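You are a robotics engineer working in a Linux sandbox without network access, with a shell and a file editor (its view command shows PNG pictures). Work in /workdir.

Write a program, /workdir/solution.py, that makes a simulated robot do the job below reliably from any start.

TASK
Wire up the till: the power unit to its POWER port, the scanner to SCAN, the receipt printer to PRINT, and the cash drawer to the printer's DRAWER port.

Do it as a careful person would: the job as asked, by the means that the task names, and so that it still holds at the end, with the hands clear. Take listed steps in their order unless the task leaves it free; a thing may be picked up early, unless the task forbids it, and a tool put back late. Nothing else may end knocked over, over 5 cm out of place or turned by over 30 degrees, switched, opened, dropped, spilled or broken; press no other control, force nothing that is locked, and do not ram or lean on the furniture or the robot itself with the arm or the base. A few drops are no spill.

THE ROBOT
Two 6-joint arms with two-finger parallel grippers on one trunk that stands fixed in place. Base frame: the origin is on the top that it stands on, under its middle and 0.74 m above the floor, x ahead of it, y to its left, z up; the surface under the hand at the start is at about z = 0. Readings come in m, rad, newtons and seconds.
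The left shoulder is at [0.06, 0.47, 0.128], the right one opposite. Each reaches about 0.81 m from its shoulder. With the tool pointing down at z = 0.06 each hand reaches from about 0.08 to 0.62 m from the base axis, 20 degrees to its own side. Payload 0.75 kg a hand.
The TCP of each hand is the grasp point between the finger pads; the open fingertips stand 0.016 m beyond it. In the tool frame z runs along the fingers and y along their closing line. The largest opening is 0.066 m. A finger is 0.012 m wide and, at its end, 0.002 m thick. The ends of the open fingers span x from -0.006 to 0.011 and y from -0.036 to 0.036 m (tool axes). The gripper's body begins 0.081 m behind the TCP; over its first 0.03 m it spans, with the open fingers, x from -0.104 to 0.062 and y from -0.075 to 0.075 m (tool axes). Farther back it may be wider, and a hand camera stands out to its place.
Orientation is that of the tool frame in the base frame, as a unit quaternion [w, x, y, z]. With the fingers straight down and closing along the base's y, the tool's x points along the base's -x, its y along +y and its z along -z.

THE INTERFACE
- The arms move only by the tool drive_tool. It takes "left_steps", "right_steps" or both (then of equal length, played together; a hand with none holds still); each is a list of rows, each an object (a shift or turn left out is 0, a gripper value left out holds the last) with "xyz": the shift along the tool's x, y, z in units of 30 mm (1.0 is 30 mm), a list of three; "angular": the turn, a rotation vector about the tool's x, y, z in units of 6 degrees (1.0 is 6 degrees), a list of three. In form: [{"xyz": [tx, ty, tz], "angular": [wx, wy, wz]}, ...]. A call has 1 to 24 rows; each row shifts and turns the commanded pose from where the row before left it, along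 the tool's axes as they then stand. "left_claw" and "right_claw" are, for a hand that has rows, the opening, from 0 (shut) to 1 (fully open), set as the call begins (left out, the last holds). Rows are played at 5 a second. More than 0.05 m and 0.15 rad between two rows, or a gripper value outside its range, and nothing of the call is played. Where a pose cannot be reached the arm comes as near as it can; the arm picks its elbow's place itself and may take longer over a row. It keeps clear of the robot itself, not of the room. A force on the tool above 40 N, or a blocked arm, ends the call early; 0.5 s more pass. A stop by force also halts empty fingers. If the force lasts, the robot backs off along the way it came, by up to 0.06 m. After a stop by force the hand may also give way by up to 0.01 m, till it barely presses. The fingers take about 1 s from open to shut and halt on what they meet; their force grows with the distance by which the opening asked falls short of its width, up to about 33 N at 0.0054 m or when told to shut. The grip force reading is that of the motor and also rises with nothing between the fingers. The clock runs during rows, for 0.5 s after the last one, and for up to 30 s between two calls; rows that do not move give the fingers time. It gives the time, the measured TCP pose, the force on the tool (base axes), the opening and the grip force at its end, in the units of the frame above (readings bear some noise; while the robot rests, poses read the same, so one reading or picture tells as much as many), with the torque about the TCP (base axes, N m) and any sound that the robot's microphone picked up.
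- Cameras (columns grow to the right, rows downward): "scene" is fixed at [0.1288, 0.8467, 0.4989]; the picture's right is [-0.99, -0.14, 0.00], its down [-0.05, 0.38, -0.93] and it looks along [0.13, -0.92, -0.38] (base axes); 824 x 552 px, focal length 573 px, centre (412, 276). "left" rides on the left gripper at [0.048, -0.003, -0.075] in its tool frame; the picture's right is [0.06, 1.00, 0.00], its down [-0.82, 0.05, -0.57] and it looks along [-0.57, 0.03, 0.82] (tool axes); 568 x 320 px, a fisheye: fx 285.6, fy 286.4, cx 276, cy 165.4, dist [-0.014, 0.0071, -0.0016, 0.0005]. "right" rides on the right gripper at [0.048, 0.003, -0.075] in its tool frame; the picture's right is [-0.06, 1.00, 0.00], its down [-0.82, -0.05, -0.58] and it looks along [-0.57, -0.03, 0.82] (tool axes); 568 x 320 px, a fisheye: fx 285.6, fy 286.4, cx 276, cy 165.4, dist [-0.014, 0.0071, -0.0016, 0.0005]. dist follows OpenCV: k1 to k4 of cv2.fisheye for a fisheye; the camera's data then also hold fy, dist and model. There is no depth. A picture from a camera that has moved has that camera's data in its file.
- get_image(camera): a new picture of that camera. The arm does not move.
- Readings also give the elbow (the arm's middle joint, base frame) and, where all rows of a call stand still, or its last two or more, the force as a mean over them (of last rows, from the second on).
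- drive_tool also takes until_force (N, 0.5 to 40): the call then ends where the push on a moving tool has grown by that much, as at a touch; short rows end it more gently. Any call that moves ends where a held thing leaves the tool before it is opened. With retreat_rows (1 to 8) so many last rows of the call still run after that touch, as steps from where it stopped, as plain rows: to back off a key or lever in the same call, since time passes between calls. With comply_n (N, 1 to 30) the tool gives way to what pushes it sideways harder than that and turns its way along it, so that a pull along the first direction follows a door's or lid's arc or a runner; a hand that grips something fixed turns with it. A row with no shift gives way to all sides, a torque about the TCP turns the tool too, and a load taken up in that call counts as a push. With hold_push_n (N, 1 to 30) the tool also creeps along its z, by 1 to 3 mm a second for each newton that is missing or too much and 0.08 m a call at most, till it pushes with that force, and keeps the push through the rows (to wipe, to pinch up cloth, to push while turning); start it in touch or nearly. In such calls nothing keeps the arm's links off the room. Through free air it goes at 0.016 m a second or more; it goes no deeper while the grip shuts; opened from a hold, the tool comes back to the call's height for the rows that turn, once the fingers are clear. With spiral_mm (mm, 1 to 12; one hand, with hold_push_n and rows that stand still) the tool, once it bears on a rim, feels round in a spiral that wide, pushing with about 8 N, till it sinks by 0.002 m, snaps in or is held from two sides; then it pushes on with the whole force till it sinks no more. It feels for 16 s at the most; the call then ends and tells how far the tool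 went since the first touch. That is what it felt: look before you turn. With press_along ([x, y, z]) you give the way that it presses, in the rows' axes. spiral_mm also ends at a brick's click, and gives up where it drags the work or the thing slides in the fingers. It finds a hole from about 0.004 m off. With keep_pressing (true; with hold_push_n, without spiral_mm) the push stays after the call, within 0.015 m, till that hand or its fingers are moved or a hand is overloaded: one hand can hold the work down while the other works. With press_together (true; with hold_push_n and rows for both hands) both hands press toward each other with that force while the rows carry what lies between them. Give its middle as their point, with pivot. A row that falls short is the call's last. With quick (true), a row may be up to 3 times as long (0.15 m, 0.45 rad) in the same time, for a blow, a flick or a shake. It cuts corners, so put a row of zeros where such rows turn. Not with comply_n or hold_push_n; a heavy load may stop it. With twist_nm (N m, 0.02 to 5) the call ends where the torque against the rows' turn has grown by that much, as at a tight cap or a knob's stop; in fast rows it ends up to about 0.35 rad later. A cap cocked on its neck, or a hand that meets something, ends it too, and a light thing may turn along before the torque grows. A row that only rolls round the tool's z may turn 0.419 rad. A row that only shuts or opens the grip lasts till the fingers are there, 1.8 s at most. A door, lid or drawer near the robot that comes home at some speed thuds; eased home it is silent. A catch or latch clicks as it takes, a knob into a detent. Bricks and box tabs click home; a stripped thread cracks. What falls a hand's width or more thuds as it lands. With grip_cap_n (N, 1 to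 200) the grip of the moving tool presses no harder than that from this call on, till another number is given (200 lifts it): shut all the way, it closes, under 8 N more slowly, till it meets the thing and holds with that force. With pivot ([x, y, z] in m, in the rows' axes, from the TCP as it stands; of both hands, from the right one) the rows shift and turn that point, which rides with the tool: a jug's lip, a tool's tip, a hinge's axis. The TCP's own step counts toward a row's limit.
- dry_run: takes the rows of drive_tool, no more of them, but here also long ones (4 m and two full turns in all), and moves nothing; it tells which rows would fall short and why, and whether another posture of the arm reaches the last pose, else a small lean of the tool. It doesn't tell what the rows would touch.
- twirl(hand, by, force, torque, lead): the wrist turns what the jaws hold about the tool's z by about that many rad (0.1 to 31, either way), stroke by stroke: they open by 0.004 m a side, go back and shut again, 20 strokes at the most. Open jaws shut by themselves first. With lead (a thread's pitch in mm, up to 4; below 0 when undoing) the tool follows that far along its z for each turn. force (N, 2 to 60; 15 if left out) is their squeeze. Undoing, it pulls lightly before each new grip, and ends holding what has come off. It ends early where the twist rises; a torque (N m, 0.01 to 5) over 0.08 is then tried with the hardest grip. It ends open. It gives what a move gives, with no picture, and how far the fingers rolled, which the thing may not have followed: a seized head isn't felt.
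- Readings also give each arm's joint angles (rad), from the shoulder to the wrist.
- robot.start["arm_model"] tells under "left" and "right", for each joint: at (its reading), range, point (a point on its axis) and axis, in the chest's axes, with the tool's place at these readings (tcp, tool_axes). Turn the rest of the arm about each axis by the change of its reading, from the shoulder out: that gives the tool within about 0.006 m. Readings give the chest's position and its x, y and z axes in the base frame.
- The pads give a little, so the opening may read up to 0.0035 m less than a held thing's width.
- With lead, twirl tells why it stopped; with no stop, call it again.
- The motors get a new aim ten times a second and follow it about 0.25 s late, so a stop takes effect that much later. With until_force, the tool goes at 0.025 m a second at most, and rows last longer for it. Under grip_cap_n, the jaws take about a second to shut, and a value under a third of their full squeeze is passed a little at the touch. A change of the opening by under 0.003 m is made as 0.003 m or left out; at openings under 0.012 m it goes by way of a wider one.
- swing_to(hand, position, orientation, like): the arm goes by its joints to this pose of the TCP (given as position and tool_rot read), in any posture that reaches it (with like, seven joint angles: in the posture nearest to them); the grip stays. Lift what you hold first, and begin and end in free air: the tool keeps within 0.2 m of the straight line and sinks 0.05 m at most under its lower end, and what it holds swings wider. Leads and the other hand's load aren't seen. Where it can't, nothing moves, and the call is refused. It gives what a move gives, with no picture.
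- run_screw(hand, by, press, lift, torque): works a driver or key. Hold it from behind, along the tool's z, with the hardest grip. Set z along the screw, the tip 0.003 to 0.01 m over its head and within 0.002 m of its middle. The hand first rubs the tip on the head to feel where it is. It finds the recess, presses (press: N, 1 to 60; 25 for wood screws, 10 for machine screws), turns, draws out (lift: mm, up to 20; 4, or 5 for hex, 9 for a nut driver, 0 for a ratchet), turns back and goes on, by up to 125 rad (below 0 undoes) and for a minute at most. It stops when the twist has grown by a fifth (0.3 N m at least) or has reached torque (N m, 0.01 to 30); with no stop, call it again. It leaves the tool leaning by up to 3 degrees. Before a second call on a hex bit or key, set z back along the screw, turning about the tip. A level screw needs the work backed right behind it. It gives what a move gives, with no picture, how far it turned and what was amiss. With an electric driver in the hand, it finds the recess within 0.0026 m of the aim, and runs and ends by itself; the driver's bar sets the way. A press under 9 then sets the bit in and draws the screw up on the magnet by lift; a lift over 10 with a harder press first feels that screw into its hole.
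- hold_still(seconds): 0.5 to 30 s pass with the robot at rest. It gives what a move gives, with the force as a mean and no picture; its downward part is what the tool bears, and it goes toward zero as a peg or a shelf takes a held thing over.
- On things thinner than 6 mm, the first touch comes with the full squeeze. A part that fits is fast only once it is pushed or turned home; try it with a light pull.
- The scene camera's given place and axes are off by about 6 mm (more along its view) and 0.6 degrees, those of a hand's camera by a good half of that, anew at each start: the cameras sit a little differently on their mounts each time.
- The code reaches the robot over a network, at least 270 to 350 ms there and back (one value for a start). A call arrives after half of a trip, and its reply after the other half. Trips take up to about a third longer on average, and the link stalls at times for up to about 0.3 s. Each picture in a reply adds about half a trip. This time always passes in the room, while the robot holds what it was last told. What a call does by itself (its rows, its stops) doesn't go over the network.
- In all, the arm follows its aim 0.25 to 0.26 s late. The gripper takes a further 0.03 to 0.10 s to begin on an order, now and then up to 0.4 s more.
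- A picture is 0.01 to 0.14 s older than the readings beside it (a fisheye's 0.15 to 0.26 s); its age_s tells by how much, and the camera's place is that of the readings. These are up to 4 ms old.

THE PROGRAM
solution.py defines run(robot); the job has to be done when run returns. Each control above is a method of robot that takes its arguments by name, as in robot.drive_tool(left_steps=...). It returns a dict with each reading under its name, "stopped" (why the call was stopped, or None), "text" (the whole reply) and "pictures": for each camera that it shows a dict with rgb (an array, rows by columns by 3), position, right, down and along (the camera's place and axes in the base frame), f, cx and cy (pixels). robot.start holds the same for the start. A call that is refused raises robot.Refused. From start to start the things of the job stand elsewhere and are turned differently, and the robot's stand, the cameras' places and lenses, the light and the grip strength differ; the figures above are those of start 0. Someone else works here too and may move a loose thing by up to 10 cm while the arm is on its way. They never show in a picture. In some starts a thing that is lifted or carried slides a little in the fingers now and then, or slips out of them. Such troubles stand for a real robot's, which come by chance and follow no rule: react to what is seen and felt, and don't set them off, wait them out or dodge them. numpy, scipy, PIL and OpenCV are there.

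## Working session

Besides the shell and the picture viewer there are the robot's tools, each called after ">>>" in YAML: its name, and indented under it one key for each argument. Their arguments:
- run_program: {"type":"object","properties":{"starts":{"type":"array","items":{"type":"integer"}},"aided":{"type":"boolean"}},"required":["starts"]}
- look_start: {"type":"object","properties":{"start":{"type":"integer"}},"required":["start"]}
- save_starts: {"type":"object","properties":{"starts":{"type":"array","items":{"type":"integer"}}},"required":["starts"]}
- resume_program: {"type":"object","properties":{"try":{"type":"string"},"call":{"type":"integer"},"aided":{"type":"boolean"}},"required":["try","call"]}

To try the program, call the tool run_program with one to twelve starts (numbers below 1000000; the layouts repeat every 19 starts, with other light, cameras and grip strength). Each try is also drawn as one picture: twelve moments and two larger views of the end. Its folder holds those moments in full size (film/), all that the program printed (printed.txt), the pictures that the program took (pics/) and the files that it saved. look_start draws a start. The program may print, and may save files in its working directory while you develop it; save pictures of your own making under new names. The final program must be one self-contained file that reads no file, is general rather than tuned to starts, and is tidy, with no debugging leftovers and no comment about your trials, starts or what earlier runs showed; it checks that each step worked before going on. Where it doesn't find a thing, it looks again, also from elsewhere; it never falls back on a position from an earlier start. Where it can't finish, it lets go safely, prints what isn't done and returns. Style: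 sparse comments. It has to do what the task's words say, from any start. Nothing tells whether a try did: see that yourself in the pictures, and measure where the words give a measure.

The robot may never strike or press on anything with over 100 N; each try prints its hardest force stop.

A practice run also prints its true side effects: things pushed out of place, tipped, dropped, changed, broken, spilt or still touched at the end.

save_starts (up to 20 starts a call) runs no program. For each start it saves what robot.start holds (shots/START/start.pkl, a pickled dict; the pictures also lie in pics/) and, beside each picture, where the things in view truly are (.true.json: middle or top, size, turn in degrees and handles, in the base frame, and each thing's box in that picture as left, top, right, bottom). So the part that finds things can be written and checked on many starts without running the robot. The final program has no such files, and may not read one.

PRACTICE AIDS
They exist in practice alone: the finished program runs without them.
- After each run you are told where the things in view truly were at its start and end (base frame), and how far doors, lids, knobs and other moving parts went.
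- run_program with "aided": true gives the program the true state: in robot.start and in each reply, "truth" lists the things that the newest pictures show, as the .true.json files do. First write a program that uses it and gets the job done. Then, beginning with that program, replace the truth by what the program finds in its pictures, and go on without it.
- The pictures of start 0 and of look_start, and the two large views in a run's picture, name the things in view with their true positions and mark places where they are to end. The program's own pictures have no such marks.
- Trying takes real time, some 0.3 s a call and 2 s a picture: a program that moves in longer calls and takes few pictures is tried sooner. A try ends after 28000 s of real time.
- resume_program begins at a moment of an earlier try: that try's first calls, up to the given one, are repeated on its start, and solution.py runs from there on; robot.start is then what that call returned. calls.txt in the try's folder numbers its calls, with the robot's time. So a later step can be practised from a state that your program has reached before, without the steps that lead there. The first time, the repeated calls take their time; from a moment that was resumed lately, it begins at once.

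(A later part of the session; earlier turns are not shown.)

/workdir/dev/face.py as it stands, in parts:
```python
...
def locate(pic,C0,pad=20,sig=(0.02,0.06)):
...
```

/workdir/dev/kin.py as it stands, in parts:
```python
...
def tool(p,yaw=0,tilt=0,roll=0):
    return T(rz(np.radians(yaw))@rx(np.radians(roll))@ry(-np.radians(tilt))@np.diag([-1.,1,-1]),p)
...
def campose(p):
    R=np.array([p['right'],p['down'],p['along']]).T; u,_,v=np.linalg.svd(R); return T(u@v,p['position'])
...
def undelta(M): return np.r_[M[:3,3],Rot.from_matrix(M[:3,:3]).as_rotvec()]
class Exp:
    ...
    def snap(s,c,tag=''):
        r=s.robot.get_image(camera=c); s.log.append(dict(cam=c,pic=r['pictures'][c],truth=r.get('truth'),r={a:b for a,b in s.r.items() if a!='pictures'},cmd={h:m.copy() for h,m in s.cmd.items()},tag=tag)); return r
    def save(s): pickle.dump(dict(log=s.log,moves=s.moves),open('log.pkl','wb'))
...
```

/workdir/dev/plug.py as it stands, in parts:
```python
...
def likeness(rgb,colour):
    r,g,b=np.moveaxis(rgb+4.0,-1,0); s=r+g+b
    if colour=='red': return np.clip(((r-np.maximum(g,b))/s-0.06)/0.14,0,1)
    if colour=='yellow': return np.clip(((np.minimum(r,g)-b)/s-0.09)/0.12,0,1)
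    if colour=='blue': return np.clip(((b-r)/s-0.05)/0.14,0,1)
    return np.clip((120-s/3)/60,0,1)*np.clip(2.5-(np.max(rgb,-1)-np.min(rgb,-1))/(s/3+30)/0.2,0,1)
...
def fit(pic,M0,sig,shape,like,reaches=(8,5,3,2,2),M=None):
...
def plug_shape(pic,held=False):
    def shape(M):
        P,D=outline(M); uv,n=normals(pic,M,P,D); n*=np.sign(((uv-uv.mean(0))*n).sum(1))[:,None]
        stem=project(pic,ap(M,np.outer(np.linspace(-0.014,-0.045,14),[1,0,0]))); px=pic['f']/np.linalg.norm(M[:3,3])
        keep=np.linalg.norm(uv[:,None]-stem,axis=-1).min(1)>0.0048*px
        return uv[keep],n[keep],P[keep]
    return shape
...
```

```bash
cd /workdir; sed -i 's/^BODY=.*/BODY=np.array([0.030,0.017,0.015]); ROUND=[0.003]/' dev/plug.py
cat > solution.py <<'E'
import sys; sys.path.insert(0,'/workdir/dev')
from plug import *
np.set_printoptions(suppress=True,precision=1,linewidth=170)
def run(robot):
    robot.start=robot.hold_still(seconds=0.5)
    E=Exp(robot); h='left'; E.cmd[h]=tool([0.32,0.27,0.04],0,40); row=T(p=(0.379,0.0745,0.03))
    r=E.snap(h); pic=r['pictures'][h]
    Mp=inv(campose(pic))@T(np.eye(3),(0.3322,0.265,0.031)); tip=T(p=(0.025,-0.195*0,0)); port=T(p=(0,0.195,0))
    def see():
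        nonlocal Mp
        r=E.snap(h); pic=r['pictures'][h]; C0=inv(row)@campose(pic)
        M1,cov,info=fit(pic,Mp,[0.002,0.002,0.002,0.02,0.02,0.02],plug_shape(pic),lambda x:likeness(x,'blue'),(6,4,3,2,2))
        if len(E.log)<3: Mp=M1
        C,cov,ms,n=locate(pic,C0,12,sig=(0.01,0.03))
        P=inv(port)@C@M1@tip
        t=[t for t in r['truth'] if t['name']=='blue plug'][0]
        print('tip',1000*P[:3,3],np.degrees(undelta(P)[3:]),len(ms),'slip',1000*undelta(inv(Mp)@M1)[[0,2,4]],t['centre'],t['yaw'],t['tilt'],'F',E.r[h+'_ft_force'],E.r.get('sound'))
        return P,(row@port@P)[:3,3]
    for i,x in enumerate((-0.018,-0.014,-0.010,-0.006,-0.003,0.0)):
        P,w=see(); G=E.cmd[h].copy()
        if i==0:
            R=P[:3,:3].T; G[:3,:3]=R@G[:3,:3]; G[:3,3]=w+R@(G[:3,3]-w)
        G[:3,3]+=np.array([x,0,0])-P[:3,3]
        E.go(h,G,wait=1,quiet=True)
    for i in range(9):
        see(); r=E.go(h,T(p=(0.004,0,0))@E.cmd[h],wait=1,quiet=True)
        x=[l for l in r['text'].split('\n') if not l.startswith(('left','right','chest','time','hardest','stops'))]
        print(1000*np.array(r['left_position']),x)
    see(); E.snap('scene')
    E.save()
E
```

```text
(no output)
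```

>>> resume_program:
  try: "runs/005_start0"
  call: 33
  aided: true

```text
start 0: the program ran to its end; ended at 69 s after 34 calls; force stops 1, the hardest at 41 N; side effects: wj blue lead a is still touched; picture: runs/006_start0/film.png
truly, at the start (base frame, m): red lead middle [0.338, 0.09, 0.003]; red plug middle [0.338, 0.315, 0.008], turned 0.0 degrees; red plug middle [0.332, -0.134, 0.008], turned 176.0 degrees; yellow lead middle [0.334, -0.257, 0.003]; yellow plug middle [0.35, -0.033, 0.008], turned 3.0 degrees; yellow plug middle [0.309, -0.481, 0.008], turned 175.0 degrees; blue lead middle [0.259, -0.041, 0.003]; blue plug middle [0.224, 0.18, 0.008], turned 9.0 degrees; blue plug middle [0.295, -0.262, 0.008], turned -171.0 degrees; black lead middle [0.178, -0.15, 0.003]; black plug middle [0.15, 0.072, 0.008], turned 7.0 degrees; black plug middle [0.206, -0.372, 0.008], turned -173.0 degrees
truly, at the end (base frame, m): red lead middle [0.338, 0.09, 0.003]; red plug middle [0.338, 0.315, 0.008], turned 0.0 degrees; red plug middle [0.332, -0.134, 0.008], turned 176.0 degrees; yellow lead middle [0.334, -0.257, 0.003]; yellow plug middle [0.35, -0.033, 0.008], turned 3.0 degrees; yellow plug middle [0.309, -0.481, 0.008], turned 175.0 degrees; blue lead middle [0.267, 0.107, 0.003]; blue plug middle [0.363, 0.27, 0.025], turned -90.0 degrees; blue plug middle [0.266, -0.113, 0.008], turned -174.0 degrees; black lead middle [0.178, -0.15, 0.003]; black plug middle [0.15, 0.072, 0.008], turned 7.0 degrees; black plug middle [0.206, -0.372, 0.008], turned -173.0 degrees; front fence middle [0.338, 0.594, 0.029], turned 0.0 degrees; lane divider middle [0.368, 0.642, 0.038], turned -90.0 degrees; fittings block middle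 [0.338, 0.642, 0.01], turned -90.0 degrees
tip [-22.1  -4.    0.8] [-1.  -0.6  1.1] 23 slip [-0.  0.  0.] [0.334, 0.265, 0.033] -89.0 91 F [0.0, -1.3, 3.0] None
tip [-18.4   1.2  -1.2] [-0.1 -0.8  0.3] 15 slip [ -0.5   0.4 -15.5] [0.338, 0.271, 0.03] -90.0 90 F [0.2, -0.1, -0.4] None
tip [-16.5   3.1  -2.8] [0.4 0.7 0. ] 15 slip [ 0.3 -0.2  0.2] [0.339, 0.273, 0.03] -90.0 90 F [-2.4, 1.9, 0.2] None
tip [-9.7  0.2  0.5] [ 0.2 -0.   0. ] 11 slip [ 0.3 -0.1 -6. ] [0.346, 0.27, 0.033] -90.0 90 F [-3.2, 3.4, -0.2] None
tip [-7.2 -0.1 -0.6] [-0.   0.5  0.3] 11 slip [-0.   0.1 -6.7] [0.348, 0.27, 0.032] -90.0 90 F [-2.9, 1.3, 1.8] None
tip [-3.2 -0.7 -0.1] [0.  1.2 0.2] 12 slip [-0.2  0.   2.4] [0.353, 0.269, 0.032] -90.0 90 F [-2.2, 2.3, -0.5] None
tip [-0.9  1.2 -0.8] [0.  1.  0.6] 11 slip [-0.2  0.1  3.5] [0.355, 0.271, 0.032] -90.0 90 F [-3.3, 2.7, 1.1] None
[346.1 271.1  43.5] []
tip [ 3.4  0.4 -0.4] [0.1 1.5 0.3] 12 slip [0.1 0.  3.4] [0.359, 0.27, 0.032] -90.0 90 F [-6.0, 3.8, 1.6] None
[347.6 270.4  43.6] []
tip [ 4.4 -0.2 -0.3] [0.1 1.3 0.1] 12 slip [-0.2  0.2  1.8] [0.36, 0.27, 0.032] -90.0 90 F [-11.4, 6.5, 4.9] None
[349.2 270.6  42.8] []
tip [ 5.8 -0.  -0.5] [0.  1.2 0.5] 12 slip [-0.4  0.7 -5. ] [0.362, 0.27, 0.032] -90.0 91 F [-15.1, 6.7, 6.5] None
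[349.7 270.3  41.4] []
tip [ 6.2 -0.1 -1.1] [0.3 1.4 0.4] 12 slip [-0.3  1.7 -7.7] [0.362, 0.27, 0.031] -89.0 94 F [-20.3, 8.6, 9.8] None
[350.3 270.1  39.2] []
tip [ 6.8 -0.9 -4.7] [ 0.7  2.1 -0.5] 12 slip [-0.2  0.7 -2. ] [0.362, 0.27, 0.029] -89.0 97 F [-25.6, 8.8, 11.0] None
[351.  270.2  37. ] []
tip [ 6.8 -1.3 -6.8] [ 0.7  2.4 -0.8] 12 slip [-0.9  1.1 -1.4] [0.362, 0.269, 0.028] -89.0 101 F [-28.2, 9.9, 9.4] None
[352.2 270.1  34.4] []
tip [ 8.1 -1.4 -9.9] [ 0.9  2.9 -0.9] 13 slip [-0.7  1.1 -0.9] [0.363, 0.269, 0.026] -89.0 106 F [-29.9, 9.3, 8.3] None
[353.4 270.1  32.3] []
tip [  9.7  -1.1 -12.7] [ 1.   3.2 -0.5] 13 slip [-0.2  0.5 -0.4] [0.363, 0.27, 0.025] -89.0 109 F [-34.7, 11.8, 10.0] None
STOP stopped in row 2 (left hand): the force on the tool passed its limit at 41 N (the readings are from after the stop); the commanded pose is now the measured one
[353.8 270.2  31.8] ['stopped in row 2 (left hand): the force on the tool passed its limit at 41 N (the readings are from after the stop); the commanded pose is now the measured one']
tip [ 10.1  -0.5 -13.4] [ 0.9  3.3 -0.1] 12 slip [-0.1  0.3  0.1] [0.363, 0.27, 0.025] -89.0 110 F [-0.5, 0.4, 1.5] None
```

```bash
cd /workdir; ls; ls dev runs; wc -l dev/*.py solution.py; cat solution.py
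```

```text
dev
pics
runs
shots
solution.py
start0
view
dev:
__pycache__
al.pkl
ba.pkl
ba.py
em.pkl
em.py
face.py
k1.py
kin.py
mm.py
mont.py
plug.py
top.py
v1.py
v2.py
v3.py
v4.py
v5.py
v6.py
v6b.py
vl.py

runs:
002_start1
003_start0
004_start0
004_start18
005_start0
006_start0
   84 dev/ba.py
   17 dev/em.py
  117 dev/face.py
   15 dev/k1.py
   83 dev/kin.py
   16 dev/mm.py
   20 dev/mont.py
   61 dev/plug.py
   17 dev/top.py
   17 dev/v1.py
   19 dev/v2.py
   14 dev/v3.py
   13 dev/v4.py
   16 dev/v5.py
   22 dev/v6.py
   18 dev/v6b.py
   11 dev/vl.py
   30 solution.py
  590 total
import sys; sys.path.insert(0,'/workdir/dev')
from plug import *
np.set_printoptions(suppress=True,precision=1,linewidth=170)
def run(robot):
    robot.start=robot.hold_still(seconds=0.5)
    E=Exp(robot); h='left'; E.cmd[h]=tool([0.32,0.27,0.04],0,40); row=T(p=(0.379,0.0745,0.03))
    r=E.snap(h); pic=r['pictures'][h]
    Mp=inv(campose(pic))@T(np.eye(3),(0.3322,0.265,0.031)); tip=T(p=(0.025,-0.195*0,0)); port=T(p=(0,0.195,0))
    def see():
        nonlocal Mp
        r=E.snap(h); pic=r['pictures'][h]; C0=inv(row)@campose(pic)
        M1,cov,info=fit(pic,Mp,[0.002,0.002,0.002,0.02,0.02,0.02],plug_shape(pic),lambda x:likeness(x,'blue'),(6,4,3,2,2))
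        if len(E.log)<3: Mp=M1
        C,cov,ms,n=locate(pic,C0,12,sig=(0.01,0.03))
        P=inv(port)@C@M1@tip
        t=[t for t in r['truth'] if t['name']=='blue plug'][0]
        print('tip',1000*P[:3,3],np.degrees(undelta(P)[3:]),len(ms),'slip',1000*undelta(inv(Mp)@M1)[[0,2,4]],t['centre'],t['yaw'],t['tilt'],'F',E.r[h+'_ft_force'],E.r.get('sound'))
        return P,(row@port@P)[:3,3]
    for i,x in enumerate((-0.018,-0.014,-0.010,-0.006,-0.003,0.0)):
        P,w=see(); G=E.cmd[h].copy()
        if i==0:
            R=P[:3,:3].T; G[:3,:3]=R@G[:3,:3]; G[:3,3]=w+R@(G[:3,3]-w)
        G[:3,3]+=np.array([x,0,0])-P[:3,3]
        E.go(h,G,wait=1,quiet=True)
    for i in range(9):
        see(); r=E.go(h,T(p=(0.004,0,0))@E.cmd[h],wait=1,quiet=True)
        x=[l for l in r['text'].split('\n') if not l.startswith(('left','right','chest','time','hardest','stops'))]
        print(1000*np.array(r['left_position']),x)
    see(); E.snap('scene')
    E.save()
```

```bash
cd /workdir; cat dev/kin.py dev/face.py dev/plug.py
```

```text
import numpy as np, pickle
from scipy.spatial.transform import Rotation as Rot
SIDE={'left':-1,'right':1}
def rx(a): c,s=np.cos(a),np.sin(a); return np.array([[1,0,0],[0,c,-s],[0,s,c]])
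def ry(a): c,s=np.cos(a),np.sin(a); return np.array([[c,0,s],[0,1,0],[-s,0,c]])
def rz(a): c,s=np.cos(a),np.sin(a); return np.array([[c,-s,0],[s,c,0],[0,0,1]])
def T(R=np.eye(3),p=(0,0,0)):
    M=np.eye(4); M[:3,:3]=R; M[:3,3]=p; return M
inv=np.linalg.inv
UP=np.array([0.05955,0,0.3]); FORE=0.3; HAND=0.1997
def shoulder(h): return np.array([0.06,-0.47*SIDE[h],0.128])
def fk(h,q,full=False):
    s=SIDE[h]; A=rz(s*q[0]); e=shoulder(h)+A@ry(q[1])@UP; B=A@ry(q[1]+q[2]); w=e+B[:,2]*FORE
    R=B@rz(s*q[3])@ry(q[4])@rz(s*q[5]); M=T(R,w+HAND*R[:,2])
    return (M,e,w) if full else M
def ik(h,M):
    s=SIDE[h]; w=M[:3,3]-HAND*M[:3,2]-shoulder(h); az=np.arctan2(w[1],w[0]); r=np.hypot(w[0],w[1]); d=np.linalg.norm(w); L=np.linalg.norm(UP)
    c=(L*L+d*d-FORE**2)/(2*L*d)
    if abs(c)>1: return None
    a=np.arctan2(r,w[2])-np.arccos(c); q1=a-np.arctan2(UP[0],UP[2])
    f=np.arctan2(r-L*np.sin(a),w[2]-L*np.cos(a))
    W=(rz(az)@ry(f)).T@M[:3,:3]
    return np.array([s*az,q1,f-q1,s*np.arctan2(W[1,2],W[0,2]),np.arccos(np.clip(W[2,2],-1,1)),s*np.arctan2(W[2,1],-W[2,0])])
def pose(r,h):
    q=r[h+'_tool_rot']; return T(Rot.from_quat([q[1],q[2],q[3],q[0]]).as_matrix(),r[h+'_position'])
def joints(r,h): return np.delete(np.array(r[h+'_joint angles']),2)
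def tool(p,yaw=0,tilt=0,roll=0):
    return T(rz(np.radians(yaw))@rx(np.radians(roll))@ry(-np.radians(tilt))@np.diag([-1.,1,-1]),p)
def rows(A,B,step=0.03,ang=0.12,n=None):
    rv=Rot.from_matrix(A[:3,:3].T@B[:3,:3]).as_rotvec(); d=B[:3,3]-A[:3,3]
    n=n or int(max(1,np.ceil(np.linalg.norm(d)/step),np.ceil(np.linalg.norm(rv)/ang)))
    out=[];R=A[:3,:3]
    for i in range(n):
        out.append({'xyz':list(R.T@d/n/0.03),'angular':list(rv/n/np.radians(6))})
        R=R@Rot.from_rotvec(rv/n).as_matrix()
    return out
def campose(p):
    R=np.array([p['right'],p['down'],p['along']]).T; u,_,v=np.linalg.svd(R); return T(u@v,p['position'])
def project(p,X):
    X=np.asarray(X,float)
    if 'dist' not in p: return np.stack([p['cx']+p['f']*X[...,0]/X[...,2],p['cy']+p['f']*X[...,1]/X[...,2]],-1)
    r=np.hypot(X[...,0],X[...,1])+1e-12; t=np.arctan2(r,X[...,2]); k=p['dist']; t2=t*t
    s=t*(1+t2*(k[0]+t2*(k[1]+t2*(k[2]+t2*k[3]))))/r
    return np.stack([p['cx']+p['f']*s*X[...,0],p['cy']+p['fy']*s*X[...,1]],-1)
def rays(p,uv):
    uv=np.asarray(uv,float); x=(uv[...,0]-p['cx'])/p['f']; y=(uv[...,1]-p['cy'])/p.get('fy',p['f'])
    if 'dist' not in p: return np.stack([x,y,np.ones_like(x)],-1)
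    d=np.hypot(x,y)+1e-12; t=d; k=p['dist']
    for _ in range(5): t2=t*t; t=d/(1+t2*(k[0]+t2*(k[1]+t2*(k[2]+t2*k[3]))))
    return np.stack([np.sin(t)*x/d,np.sin(t)*y/d,np.cos(t)],-1)
def ap(M,X): return np.asarray(X,float)@M[:3,:3].T+M[:3,3]
def delta(v): return T(Rot.from_rotvec(v[3:6]).as_matrix(),v[:3])
def undelta(M): return np.r_[M[:3,3],Rot.from_matrix(M[:3,:3]).as_rotvec()]
class Exp:
    def __init__(s,robot):
        s.robot=robot; s.r=robot.start; s.cmd={h:pose(s.r,h) for h in SIDE}; s.log=[]; s.moves=[]
    def drive(s,h,rw,target=None,**k):
        r=s.robot.drive_tool(**{h+'_steps':rw},**k); s.r=r
        if target is not None: s.cmd[h]=target
        if r['stopped'] and 'measured one' in r['stopped']:
            for g in SIDE: s.cmd[g]=pose(r,g)
        s.moves.append(dict(h=h,cmd=s.cmd[h].copy(),r={a:b for a,b in r.items() if a!='pictures'}))
        if r['stopped']: print('STOP',r['stopped'])
        return r
    def go(s,h,M,step=0.03,n=None,wait=0,quiet=False,**k):
        r=s.drive(h,rows(s.cmd[h],M,step,n=n)+[{'xyz':[0,0,0]}]*wait,M,**k)
        if not quiet:
            q=ik(h,M)
            print(h,np.round(M[:3,3],4),'err',np.round(1000*(pose(r,h)-M)[:3,3],1),'dq',np.round(1000*(joints(r,h)-q)).astype(int),'F',r[h+'_ft_force'],'gap',r[h+'_finger_gap'],r['time'])
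        return r
    def snap(s,c,tag=''):
        r=s.robot.get_image(camera=c); s.log.append(dict(cam=c,pic=r['pictures'][c],truth=r.get('truth'),r={a:b for a,b in s.r.items() if a!='pictures'},cmd={h:m.copy() for h,m in s.cmd.items()},tag=tag)); return r
    def save(s): pickle.dump(dict(log=s.log,moves=s.moves),open('log.pkl','wb'))
if __name__=='__main__':
    for s in (0,4,5):
        d=pickle.load(open(f'/workdir/shots/{s}/start.pkl','rb'))
        for h in SIDE:
            M=pose(d,h); print(np.round(undelta(inv(M)@fk(h,joints(d,h))),4), np.round(ik(h,M)-joints(d,h),4), np.round(undelta(inv(M)@campose(d['pictures'][h])),4))
def jac(h,q):
    M=fk(h,q); J=np.zeros((6,6))
    for j in range(6):
        N=fk(h,q+1e-6*np.eye(6)[j]); J[:3,j]=(N-M)[:3,3]/1e-6; J[3:,j]=Rot.from_matrix(N[:3,:3]@M[:3,:3].T).as_rotvec()/1e-6
    return J
import numpy as np, cv2
from kin import *
def arc(x,y,a,b,t0,t1):
    t=np.radians(np.linspace(t0,t1,13)); return list(zip(x+a*np.cos(t),y+b*np.sin(t)))
GLYPHS={' ':(278,[]),
'A':(722,[[(75,0),(345,688),(377,688),(647,0)],[(190,230),(532,230)]]),
'C':(722,[arc(378,344,265,296,32,328)]),
'D':(722,[[(140,55),(140,633)]+arc(340,344,268,289,90,-90)+[(140,55)]]),
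'E':(667,[[(560,633),(140,633),(140,55),(570,55)],[(140,350),(525,350)]]),
'H':(722,[[(140,0),(140,688)],[(583,0),(583,688)],[(140,355),(583,355)]]),
'I':(278,[[(139,0),(139,688)]]),
'K':(722,[[(140,0),(140,688)],[(590,688),(200,300)],[(340,390),(630,0)]]),
'L':(611,[[(140,688),(140,55),(520,55)]]),
'N':(722,[[(130,0),(130,688),(170,688),(555,0),(590,0),(590,688)]]),
'O':(778,[arc(389,344,275,296,0,180)+arc(389,344,275,296,180,360)]),
'P':(667,[[(140,0),(140,633)]+arc(380,465,180,168,90,-90)+[(140,297)]]),
'R':(722,[[(140,0),(140,633)]+arc(410,475,185,158,90,-90)+[(140,317)],[(400,317),(610,0)]]),
'S':(667,[arc(333,500,205,143,15,250)+arc(333,195,222,150,70,-165)]),
'T':(611,[[(305,0),(305,633)],[(70,633),(540,633)]]),
'U':(722,[[(132,688)]+arc(361,270,229,222,180,360)+[(590,688)]]),
'W':(944,[[(70,688),(255,0),(472,688),(690,0),(874,688)]])}
# name: y, hole w, hole h (0: round), dark device, words (text, y off, z off, width, cap height) in mm
PORTS={
'OUT':dict(y=310,x=0,hole=(6.5,0),dark=1,words=[['OUT',0,16,25],['POWER UNIT',0,32,66]]),
'SCANNER':dict(y=195,x=0,hole=(13.5,6),dark=0,words=[['DATA',0,16,32.6],['SCANNER',0,32,60.3]]),
'POWER':dict(y=70,x=0,hole=(6.5,0),dark=1,words=[['POWER',0,16,41.8]]),
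'SCAN':dict(y=0,x=0,hole=(13.5,6),dark=1,words=[['SCAN',0,16,33.1],['TILL',0,36.3,32.8]]),
'PRINT':dict(y=-70,x=0,hole=(13.5,6),dark=1,words=[['PRINT',0,16,41.6]]),
'PRINTER':dict(y=-177,x=0,hole=(13.5,6),dark=0,words=[['DATA',0,16,32.6],['RECEIPT PRINTER',-33,48,106.9]]),
'DRAWER':dict(y=-243,x=0,hole=(13,9.5),dark=0,words=[['DRAWER',0,16,49.4]]),
'LOCK':dict(y=-375,x=0,hole=(13,9.5),dark=1,words=[['LOCK',0,16,33.3],['CASH DRAWER',-30,36,88.4]])}
PLATE=[28.2,20]
RES=0.5; BOX=(55,-90,60,-20)
def draw(P,k=4):
    s=k/RES; im=np.zeros((int((BOX[2]-BOX[3])*s),int((BOX[0]-BOX[1])*s)),'u1'); cells=[]
    def px(y,z): return np.round(16*np.stack([(BOX[0]-np.asarray(y))*s-.5,(BOX[2]-np.asarray(z))*s-.5],-1)).astype('i4')
    def box(w,h,v): cv2.fillConvexPoly(im,px(np.array([1,1,-1,-1])*(w/2-.5/s),np.array([1,-1,-1,1])*(h/2-.5/s)),v,8,4)
    for text,y,z,w in P['words']:
        u=w/sum(GLYPHS[c][0] for c in text); h=688*u; y0=y+w/2; ink=np.zeros_like(im)
        for c in text:
            adv,lines=GLYPHS[c]
            for l in lines:
                l=np.array(l,float); cv2.polylines(ink,[px(y0-l[:,0]*u,z+(l[:,1]/688-.5)*h)],False,255,int(round(122*u*s)),8,4)
            if lines: cells.append((y0-adv*u/2,z,max(adv*u/2+1,4),h/2+1.5))
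            y0-=adv*u
        a,b=px([0,0],[z+h/2,z-h/2])[:,1]/16
        ink[:int(round(a+.5))]=0; ink[int(round(b+.5)):]=0; im|=ink
    w,h=P['hole']
    if P['dark']:
        box(*PLATE,255); cells+=[(a*PLATE[0]/2,b*(PLATE[1]/2-1),4.5,4.5) for a in(1,-1) for b in(1,-1)]+[(0,PLATE[1]/2,6,3.5)]
    v=0 if P['dark'] else 255
    if h: box(w,h,v)
    else: cv2.circle(im,px(0,0),int(16*(w/2*s-.5)),v,-1,8,4)
    cells.append((0,0,w/2+3,(h or w)/2+3))
    im=cv2.resize(im.astype('f4')/255,None,fx=1/k,fy=1/k,interpolation=cv2.INTER_AREA)
    return (im if P['dark'] else 1-im),cells
def grid(P,pad=0):
    n=int(pad/RES)
    z=BOX[2]-RES*(np.arange(-n,int((BOX[2]-BOX[3])/RES)+n)+.5); y=BOX[0]-RES*(np.arange(-n,int((BOX[0]-BOX[1])/RES)+n)+.5)
    Z,Y=np.meshgrid(z,y,indexing='ij'); return np.stack([np.full_like(Z,P['x']),Y+P['y'],Z+P.get('z',0)],-1)/1000
def gray(pic):
    if 'gray' not in pic: pic['gray']=pic['rgb'][...,:2].astype('f4').mean(-1)
    return pic['gray']
def rectify(pic,C,P,pad=0,img=None):
    uv=project(pic,ap(inv(C),grid(P,pad))).astype('f4')
    return cv2.remap(gray(pic) if img is None else img,uv[...,0],uv[...,1],cv2.INTER_CUBIC)
DRAWN={}
def match(pic,C,name,pad,fine=2.0):
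    P=PORTS[name]
    if name not in DRAWN: DRAWN[name]=draw(P)
    tpl,cells=DRAWN[name]; o=np.array([P['x'],P['y'],P.get('z',0)])/1000
    c=ap(inv(C),o)
    if np.arctan2(np.hypot(c[0],c[1]),c[2])>1.15 or np.linalg.norm(c)>0.42: return 0,[]
    mm=1000*np.linalg.norm(c)/pic['f']; cosv=max(abs((o-C[:3,3])[0])/np.linalg.norm(c),0.3)
    tpl=cv2.GaussianBlur(tpl,(0,0),0.9*mm/RES/np.sqrt(cosv))
    n=int(pad/RES); R=rectify(pic,C,P,pad); maps=[]
    for y,z,a,b in cells:
        c0,c1=int((BOX[0]-y-a)/RES),int((BOX[0]-y+a)/RES); r0,r1=int((BOX[2]-z-b)/RES),int((BOX[2]-z+b)/RES)
        maps.append(np.nan_to_num(cv2.matchTemplate(R[r0:r1+2*n,c0:c1+2*n],tpl[r0:r1,c0:c1],cv2.TM_CCOEFF_NORMED)))
    maps=np.clip(np.array(maps),-1,1)
    vote=cv2.GaussianBlur((np.clip((maps-0.5)/0.5,0,1)**2).sum(0),(0,0),1.0)
    r,c=np.unravel_index(vote.argmax(),vote.shape); k=int(fine/RES); out=[]
    for (y,z,a,b),m in zip(cells,maps):
        r0,c0=max(r-k,0),max(c-k,0); w=m[r0:r+k+1,c0:c+k+1]; i,j=np.unravel_index(w.argmax(),w.shape)
        if w[i,j]<0.78 or not(0<i<w.shape[0]-1 and 0<j<w.shape[1]-1): continue
        g=np.array([w[i,j+1]-w[i,j-1],w[i+1,j]-w[i-1,j]])/2
        xy=(w[i+1,j+1]+w[i-1,j-1]-w[i+1,j-1]-w[i-1,j+1])/4
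        H=-np.array([[w[i,j+1]+w[i,j-1]-2*w[i,j],xy],[xy,w[i+1,j]+w[i-1,j]-2*w[i,j]]])
        if np.linalg.eigvalsh(H)[0]<1e-3: continue
        d=np.clip(np.linalg.solve(H,g),-1,1)+[c0+j-n,r0+i-n]
        X=o+np.array([0,y,z])/1000; seen=X-np.array([0,d[0],d[1]])*RES/1000
        cov=RES**2*np.linalg.inv(H)*(1.01-w[i,j])*0.02+np.eye(2)*(0.06**2+(0.12*mm)**2)
        ray=ap(inv(C),seen)
        out.append((X,ray/np.linalg.norm(ray),np.linalg.cholesky(np.linalg.inv(cov)).T*1000,name,w[i,j],(y,z)))
    return vote.max(),out
def plane_res(C,X,ray,W):
    d=ray@C[:3,:3].T; hit=C[:3,3]+d*((X[:,0]-C[0,3])/d[:,0])[:,None]
    return np.einsum('nij,nj->ni',W,(hit-X)[:,1:])
def solve(C0,ms,sig=(0.02,0.06),C=None,loose=1.0):
    X,ray,W=(np.array([m[i] for m in ms]) for i in range(3)); W=W/loose
    S=np.repeat(sig,3); v=np.zeros(6) if C is None else undelta(inv(C0)@C)
    for it in range(12):
        r=plane_res(C0@delta(v),X,ray,W)
        J=np.stack([(plane_res(C0@delta(v+1e-6*e),X,ray,W)-r)/1e-6 for e in np.eye(6)],-1)
        n=np.linalg.norm(r,axis=1); k=max(2.0,np.median(n)*1.2); w=1/(1+(n/k)**2)
        H=np.einsum('n,nia,nib->ab',w,J,J)+np.diag(1/S**2); v=v-np.linalg.solve(H,np.einsum('n,nia,ni->a',w,J,r)+v/S**2)
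    return C0@delta(v),np.linalg.inv(H),n
def locate(pic,C0,pad=20,sig=(0.02,0.06)):
    C=C0
    for p,loose in ((pad,4),(4,1),(2.5,1)):
        ms=[]
        for name in PORTS:
            v,m=match(pic,C,name,p)
            if v>(1.6 if p>5 else 0.8): ms+=m
        if len(ms)<4: return None
        C,cov,n=solve(C0,ms,sig,C,loose)
    return C,cov,ms,n
from face import *
BODY=np.array([0.030,0.017,0.015]); ROUND=[0.003]
_a,_b=np.meshgrid(np.linspace(0,np.pi/2,5),np.linspace(0,np.pi/2,5))
OCT=np.stack([np.cos(_a)*np.cos(_b),np.cos(_a)*np.sin(_b),np.sin(_a)],-1).reshape(-1,3)
SIGNS=np.array([[a,b,c] for a in(1,-1) for b in(1,-1) for c in(1,-1)])
def likeness(rgb,colour):
    r,g,b=np.moveaxis(rgb+4.0,-1,0); s=r+g+b
    if colour=='red': return np.clip(((r-np.maximum(g,b))/s-0.06)/0.14,0,1)
    if colour=='yellow': return np.clip(((np.minimum(r,g)-b)/s-0.09)/0.12,0,1)
    if colour=='blue': return np.clip(((b-r)/s-0.05)/0.14,0,1)
    return np.clip((120-s/3)/60,0,1)*np.clip(2.5-(np.max(rgb,-1)-np.min(rgb,-1))/(s/3+30)/0.2,0,1)
def outline(M,step=0.0012):
    """M: plug in camera. Returns plug-frame silhouette points and tangents."""
    P=(SIGNS[:,None]*(BODY/2-ROUND[0]+ROUND[0]*OCT)).reshape(-1,3); X=ap(M,P)
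    c=M[:3,3]/np.linalg.norm(M[:3,3]); u=np.cross([0,1,0],c); u/=np.linalg.norm(u); v=np.cross(c,u)
    H=P[cv2.convexHull((np.stack([X@u,X@v],-1)/(X@c)[:,None]*1000).astype('f4'),returnPoints=False)[:,0]]
    H=np.vstack([H,H[:1]]); Y=ap(M,H); Y=Y/(Y@c)[:,None]*np.linalg.norm(M[:3,3]); s=np.r_[0,np.cumsum(np.linalg.norm(np.diff(Y,axis=0),axis=1))]
    t=np.arange(0,s[-1],step); f=lambda t:np.stack([np.interp(t%s[-1],s,H[:,k]) for k in range(3)],-1)
    return f(t),f(t+step/3)-f(t-step/3)
def normals(pic,M,P,D):
    uv=project(pic,ap(M,P)); t=project(pic,ap(M,P+D*0.1))-uv; t/=np.linalg.norm(t,axis=1,keepdims=True)+1e-12
    return uv,np.stack([t[:,1],-t[:,0]],-1)
def edges(pic,uv,n,reach,like):
    if 'smooth' not in pic: pic['smooth']=cv2.GaussianBlur(pic['rgb'].astype('f4'),(0,0),0.6)
    t=np.arange(-reach-3,reach+3.01,0.5); tang=np.stack([-n[:,1],n[:,0]],-1); prof=0
    for k in (-1,0,1):
        S=((uv+k*tang)[:,None]+t[:,None]*n[:,None]).astype('f4'); prof=prof+cv2.remap(pic['smooth'],S[...,0],S[...,1],cv2.INTER_LINEAR,borderMode=cv2.BORDER_REPLICATE)/3
    L=like(prof); a,b=prof[:,2:-10],prof[:,10:-2]
    g=np.linalg.norm(prof[:,8:-4]-prof[:,4:-8],axis=-1)
    score=g*L[:,2:-10]*np.clip(L[:,2:-10]-L[:,10:-2],0,1)*np.exp(-0.5*(t[6:-6]/(reach+1))**2)
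    k=score.argmax(1); i=np.arange(len(k)); a,b=a[i,k],b[i,k]; d=a-b; contrast=np.linalg.norm(d,axis=1)
    win=prof[i[:,None],k[:,None]+np.arange(2,11)]
    mix=np.clip(np.einsum('nkc,nc->nk',win-b[:,None],d)/(contrast[:,None]**2+1e-6),0,1)
    off=t[k+2]+0.5*(mix.sum(1)-0.5)
    h,w=pic['rgb'].shape[:2]; e=uv+off[:,None]*n
    ok=(score[i,k]>5)&(e[:,0]>3)&(e[:,0]<w-4)&(e[:,1]>3)&(e[:,1]<h-4)
    return e,ok*np.clip(contrast/50,0,1)
def fit(pic,M0,sig,shape,like,reaches=(8,5,3,2,2),M=None):
    v=np.zeros(6) if M is None else undelta(inv(M0)@M); sig=np.array(sig,float)
    for reach in reaches:
        uv,n,P=shape(M0@delta(v)); e,w0=edges(pic,uv,n,reach,like)
        res=lambda v:((project(pic,ap(M0@delta(v),P))-e)*n).sum(1)
        for it in range(3):
            r=res(v); J=np.stack([(res(v+1e-6*d)-r)/1e-6 for d in np.eye(6)],-1)
            w=w0/(1+(r/(0.3*reach))**2)**2/(0.4*reach)**2
            H=(J.T*w)@J+np.diag(1/sig**2); v=v-np.linalg.solve(H,(J.T*w)@r+v/sig**2)
    r=res(v); return M0@delta(v),np.linalg.inv(H),dict(uv=uv,e=e,w=w0,r=r,n=n,P=P,share=np.mean((abs(r)<1)&(w0>0.2)))
def plug_shape(pic,held=False):
    def shape(M):
        P,D=outline(M); uv,n=normals(pic,M,P,D); n*=np.sign(((uv-uv.mean(0))*n).sum(1))[:,None]
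        stem=project(pic,ap(M,np.outer(np.linspace(-0.014,-0.045,14),[1,0,0]))); px=pic['f']/np.linalg.norm(M[:3,3])
        keep=np.linalg.norm(uv[:,None]-stem,axis=-1).min(1)>0.0048*px
        return uv[keep],n[keep],P[keep]
    return shape
def show(pic,info,s=5,size=(110,80),c=None):
    c=info['uv'].mean(0) if c is None else c; o=np.round(c-np.array(size)/2)
    im=cv2.warpAffine(pic['rgb'][...,::-1],np.array([[s,0,-s*o[0]],[0,s,-s*o[1]]],float),(int(size[0]*s),int(size[1]*s)),flags=cv2.INTER_CUBIC); im=(255*(im/255.)**0.7).astype('u1')
    for e,n,r,w in zip(info['e'],info['n'],info['r'],info['w']):
        cv2.circle(im,tuple(np.round((e+r*n-o)*s).astype(int).tolist()),1,(0,255,0),-1)
        if w>0.2: cv2.circle(im,tuple(np.round((e-o)*s).astype(int).tolist()),1,(255,0,255),-1)
    return im[::-1,::-1].copy()
```

```bash
cd /workdir; cat dev/vl.py dev/mm.py; ls runs/006_start0 runs/006_start0/pics | head -50; cat runs/006_start0/printed.txt; cat runs/006_start0/calls.txt | tail -50
```

```text
import sys,glob; sys.path.insert(0,'/workdir/dev')
from kin import *; from mm import mont; import cv2
run=sys.argv[1]; D=pickle.load(open(f'runs/{run}/log.pkl','rb')); ims=[]
crop=eval(sys.argv[4])
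for i in (map(int,sys.argv[5:]) if sys.argv[5:] else range(len(D['log']))):
    l=D['log'][i]; im=l['pic']['rgb'][...,::-1].copy()
    if l['cam']=='scene': im=cv2.resize(im[200:520,100:668],(568,320))
    else: im=im[::-1,::-1]
    if crop: im=im[crop[1]:crop[3],crop[0]:crop[2]]
    im=im.copy(); cv2.putText(im,str(i),(2,12),0,0.4,(0,255,255)); ims.append(im)
mont(ims,'view/a.jpg',int(sys.argv[2]),float(sys.argv[3]),flip=False,gain=1.3)
import sys, cv2, numpy as np, glob, os
def mont(files,out,cols=3,scale=1.0,flip=True,gain=1.0):
    ims=[]
    for f in files:
        im=cv2.imread(f) if isinstance(f,str) else f
        if flip: im=im[::-1,::-1].copy()
        im=cv2.resize(im,None,fx=scale,fy=scale,interpolation=cv2.INTER_CUBIC if scale>1 else cv2.INTER_AREA)
        if gain!=1: im=(255*(im/255.)**(1/gain)).astype('u1')
        if isinstance(f,str): cv2.putText(im,os.path.basename(f)[:-4],(5,15),0,0.5,(0,255,255),1)
        ims.append(im)
    while len(ims)%cols: ims.append(ims[0]*0)
    cv2.imwrite(out,np.vstack([np.hstack(ims[i:i+cols]) for i in range(0,len(ims),cols)]),[cv2.IMWRITE_JPEG_QUALITY,92])
if __name__=='__main__':
    d=sys.argv[1]; cols=int(sys.argv[2]); sc=float(sys.argv[3])
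    fs=[glob.glob(f'{d}/pics/{int(n):03d}_*.png')[0] for n in sys.argv[4:]]
    mont(fs,'view/a.jpg',cols,sc)
runs/006_start0:
calls.txt
film
film.png
log.pkl
pics
printed.txt
solution.py

runs/006_start0/pics:
042_left.json
042_left.png
043_left.json
043_left.png
046_left.json
046_left.png
048_left.json
048_left.png
050_left.json
050_left.png
053_left.json
053_left.png
055_left.json
055_left.png
057_left.json
057_left.png
060_left.json
060_left.png
062_left.json
062_left.png
064_left.json
064_left.png
067_left.json
067_left.png
069_left.json
069_left.png
071_left.json
071_left.png
074_left.json
074_left.png
076_left.json
076_left.png
078_left.json
078_left.png
079_scene.json
079_scene.png
tip [-22.1  -4.    0.8] [-1.  -0.6  1.1] 23 slip [-0.  0.  0.] [0.334, 0.265, 0.033] -89.0 91 F [0.0, -1.3, 3.0] None
tip [-18.4   1.2  -1.2] [-0.1 -0.8  0.3] 15 slip [ -0.5   0.4 -15.5] [0.338, 0.271, 0.03] -90.0 90 F [0.2, -0.1, -0.4] None
tip [-16.5   3.1  -2.8] [0.4 0.7 0. ] 15 slip [ 0.3 -0.2  0.2] [0.339, 0.273, 0.03] -90.0 90 F [-2.4, 1.9, 0.2] None
tip [-9.7  0.2  0.5] [ 0.2 -0.   0. ] 11 slip [ 0.3 -0.1 -6. ] [0.346, 0.27, 0.033] -90.0 90 F [-3.2, 3.4, -0.2] None
tip [-7.2 -0.1 -0.6] [-0.   0.5  0.3] 11 slip [-0.   0.1 -6.7] [0.348, 0.27, 0.032] -90.0 90 F [-2.9, 1.3, 1.8] None
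tip [-3.2 -0.7 -0.1] [0.  1.2 0.2] 12 slip [-0.2  0.   2.4] [0.353, 0.269, 0.032] -90.0 90 F [-2.2, 2.3, -0.5] None
tip [-0.9  1.2 -0.8] [0.  1.  0.6] 11 slip [-0.2  0.1  3.5] [0.355, 0.271, 0.032] -90.0 90 F [-3.3, 2.7, 1.1] None
[346.1 271.1  43.5] []
tip [ 3.4  0.4 -0.4] [0.1 1.5 0.3] 12 slip [0.1 0.  3.4] [0.359, 0.27, 0.032] -90.0 90 F [-6.0, 3.8, 1.6] None
[347.6 270.4  43.6] []
tip [ 4.4 -0.2 -0.3] [0.1 1.3 0.1] 12 slip [-0.2  0.2  1.8] [0.36, 0.27, 0.032] -90.0 90 F [-11.4, 6.5, 4.9] None
[349.2 270.6  42.8] []
tip [ 5.8 -0.  -0.5] [0.  1.2 0.5] 12 slip [-0.4  0.7 -5. ] [0.362, 0.27, 0.032] -90.0 91 F [-15.1, 6.7, 6.5] None
[349.7 270.3  41.4] []
tip [ 6.2 -0.1 -1.1] [0.3 1.4 0.4] 12 slip [-0.3  1.7 -7.7] [0.362, 0.27, 0.031] -89.0 94 F [-20.3, 8.6, 9.8] None
[350.3 270.1  39.2] []
tip [ 6.8 -0.9 -4.7] [ 0.7  2.1 -0.5] 12 slip [-0.2  0.7 -2. ] [0.362, 0.27, 0.029] -89.0 97 F [-25.6, 8.8, 11.0] None
[351.  270.2  37. ] []
tip [ 6.8 -1.3 -6.8] [ 0.7  2.4 -0.8] 12 slip [-0.9  1.1 -1.4] [0.362, 0.269, 0.028] -89.0 101 F [-28.2, 9.9, 9.4] None
[352.2 270.1  34.4] []
tip [ 8.1 -1.4 -9.9] [ 0.9  2.9 -0.9] 13 slip [-0.7  1.1 -0.9] [0.363, 0.269, 0.026] -89.0 106 F [-29.9, 9.3, 8.3] None
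[353.4 270.1  32.3] []
tip [  9.7  -1.1 -12.7] [ 1.   3.2 -0.5] 13 slip [-0.2  0.5 -0.4] [0.363, 0.27, 0.025] -89.0 109 F [-34.7, 11.8, 10.0] None
STOP stopped in row 2 (left hand): the force on the tool passed its limit at 41 N (the readings are from after the stop); the commanded pose is now the measured one
[353.8 270.2  31.8] ['stopped in row 2 (left hand): the force on the tool passed its limit at 41 N (the readings are from after the stop); the commanded pose is now the measured one']
tip [ 10.1  -0.5 -13.4] [ 0.9  3.3 -0.1] 12 slip [-0.1  0.3  0.1] [0.363, 0.27, 0.025] -89.0 110 F [-0.5, 0.4, 1.5] None
18 21.1 s get_image
19 22.7 s drive_tool
20 23.1 s get_image
21 24.7 s drive_tool
22 25.0 s get_image
23 26.6 s drive_tool
24 26.9 s get_image
25 29.7 s drive_tool
26 30.0 s get_image
27 31.6 s drive_tool
28 31.9 s get_image
29 32.4 s get_image
30 36.0 s drive_tool
31 36.4 s get_image
32 36.9 s get_image
33 38.6 s drive_tool
34 40.0 s hold_still
35 40.3 s get_image
36 40.8 s get_image
37 42.3 s drive_tool
38 42.6 s get_image
39 44.1 s drive_tool
40 44.4 s get_image
41 45.9 s drive_tool
42 46.2 s get_image
43 47.8 s drive_tool
44 48.1 s get_image
45 49.6 s drive_tool
46 50.0 s get_image
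47 51.5 s drive_tool
48 51.8 s get_image
49 53.2 s drive_tool
50 53.6 s get_image
51 55.0 s drive_tool
52 55.4 s get_image
53 57.0 s drive_tool
54 57.3 s get_image
55 58.8 s drive_tool
56 59.1 s get_image
57 60.6 s drive_tool
58 60.9 s get_image
59 62.4 s drive_tool
60 62.7 s get_image
61 64.2 s drive_tool
62 64.6 s get_image
63 66.1 s drive_tool
64 66.4 s get_image
65 67.9 s drive_tool
66 68.4 s get_image
67 69.0 s get_image
```

View /workdir/start0/pics/000_scene.png

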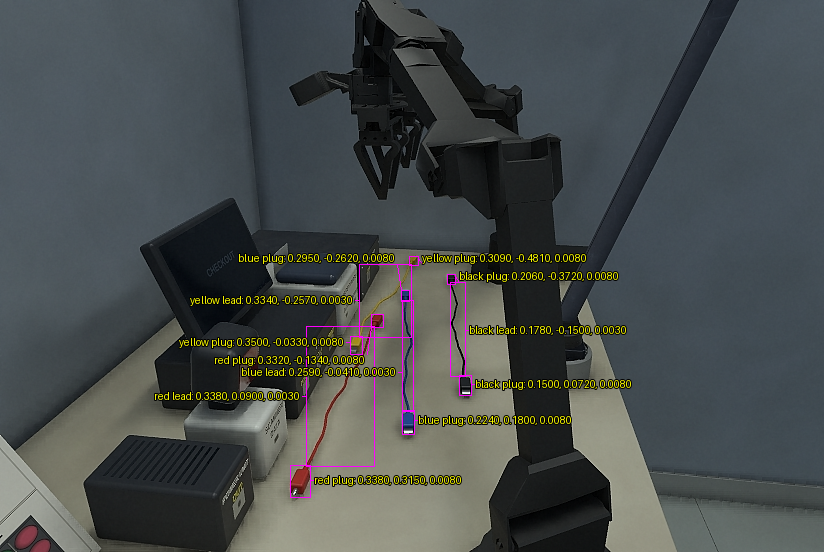

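```bash
cd /workdir; python3 dev/vl.py 006_start0 3 2 "(170,60,410,260)" 1 7 8 9 10 12 14 16 17
```

```text
(no output)
```

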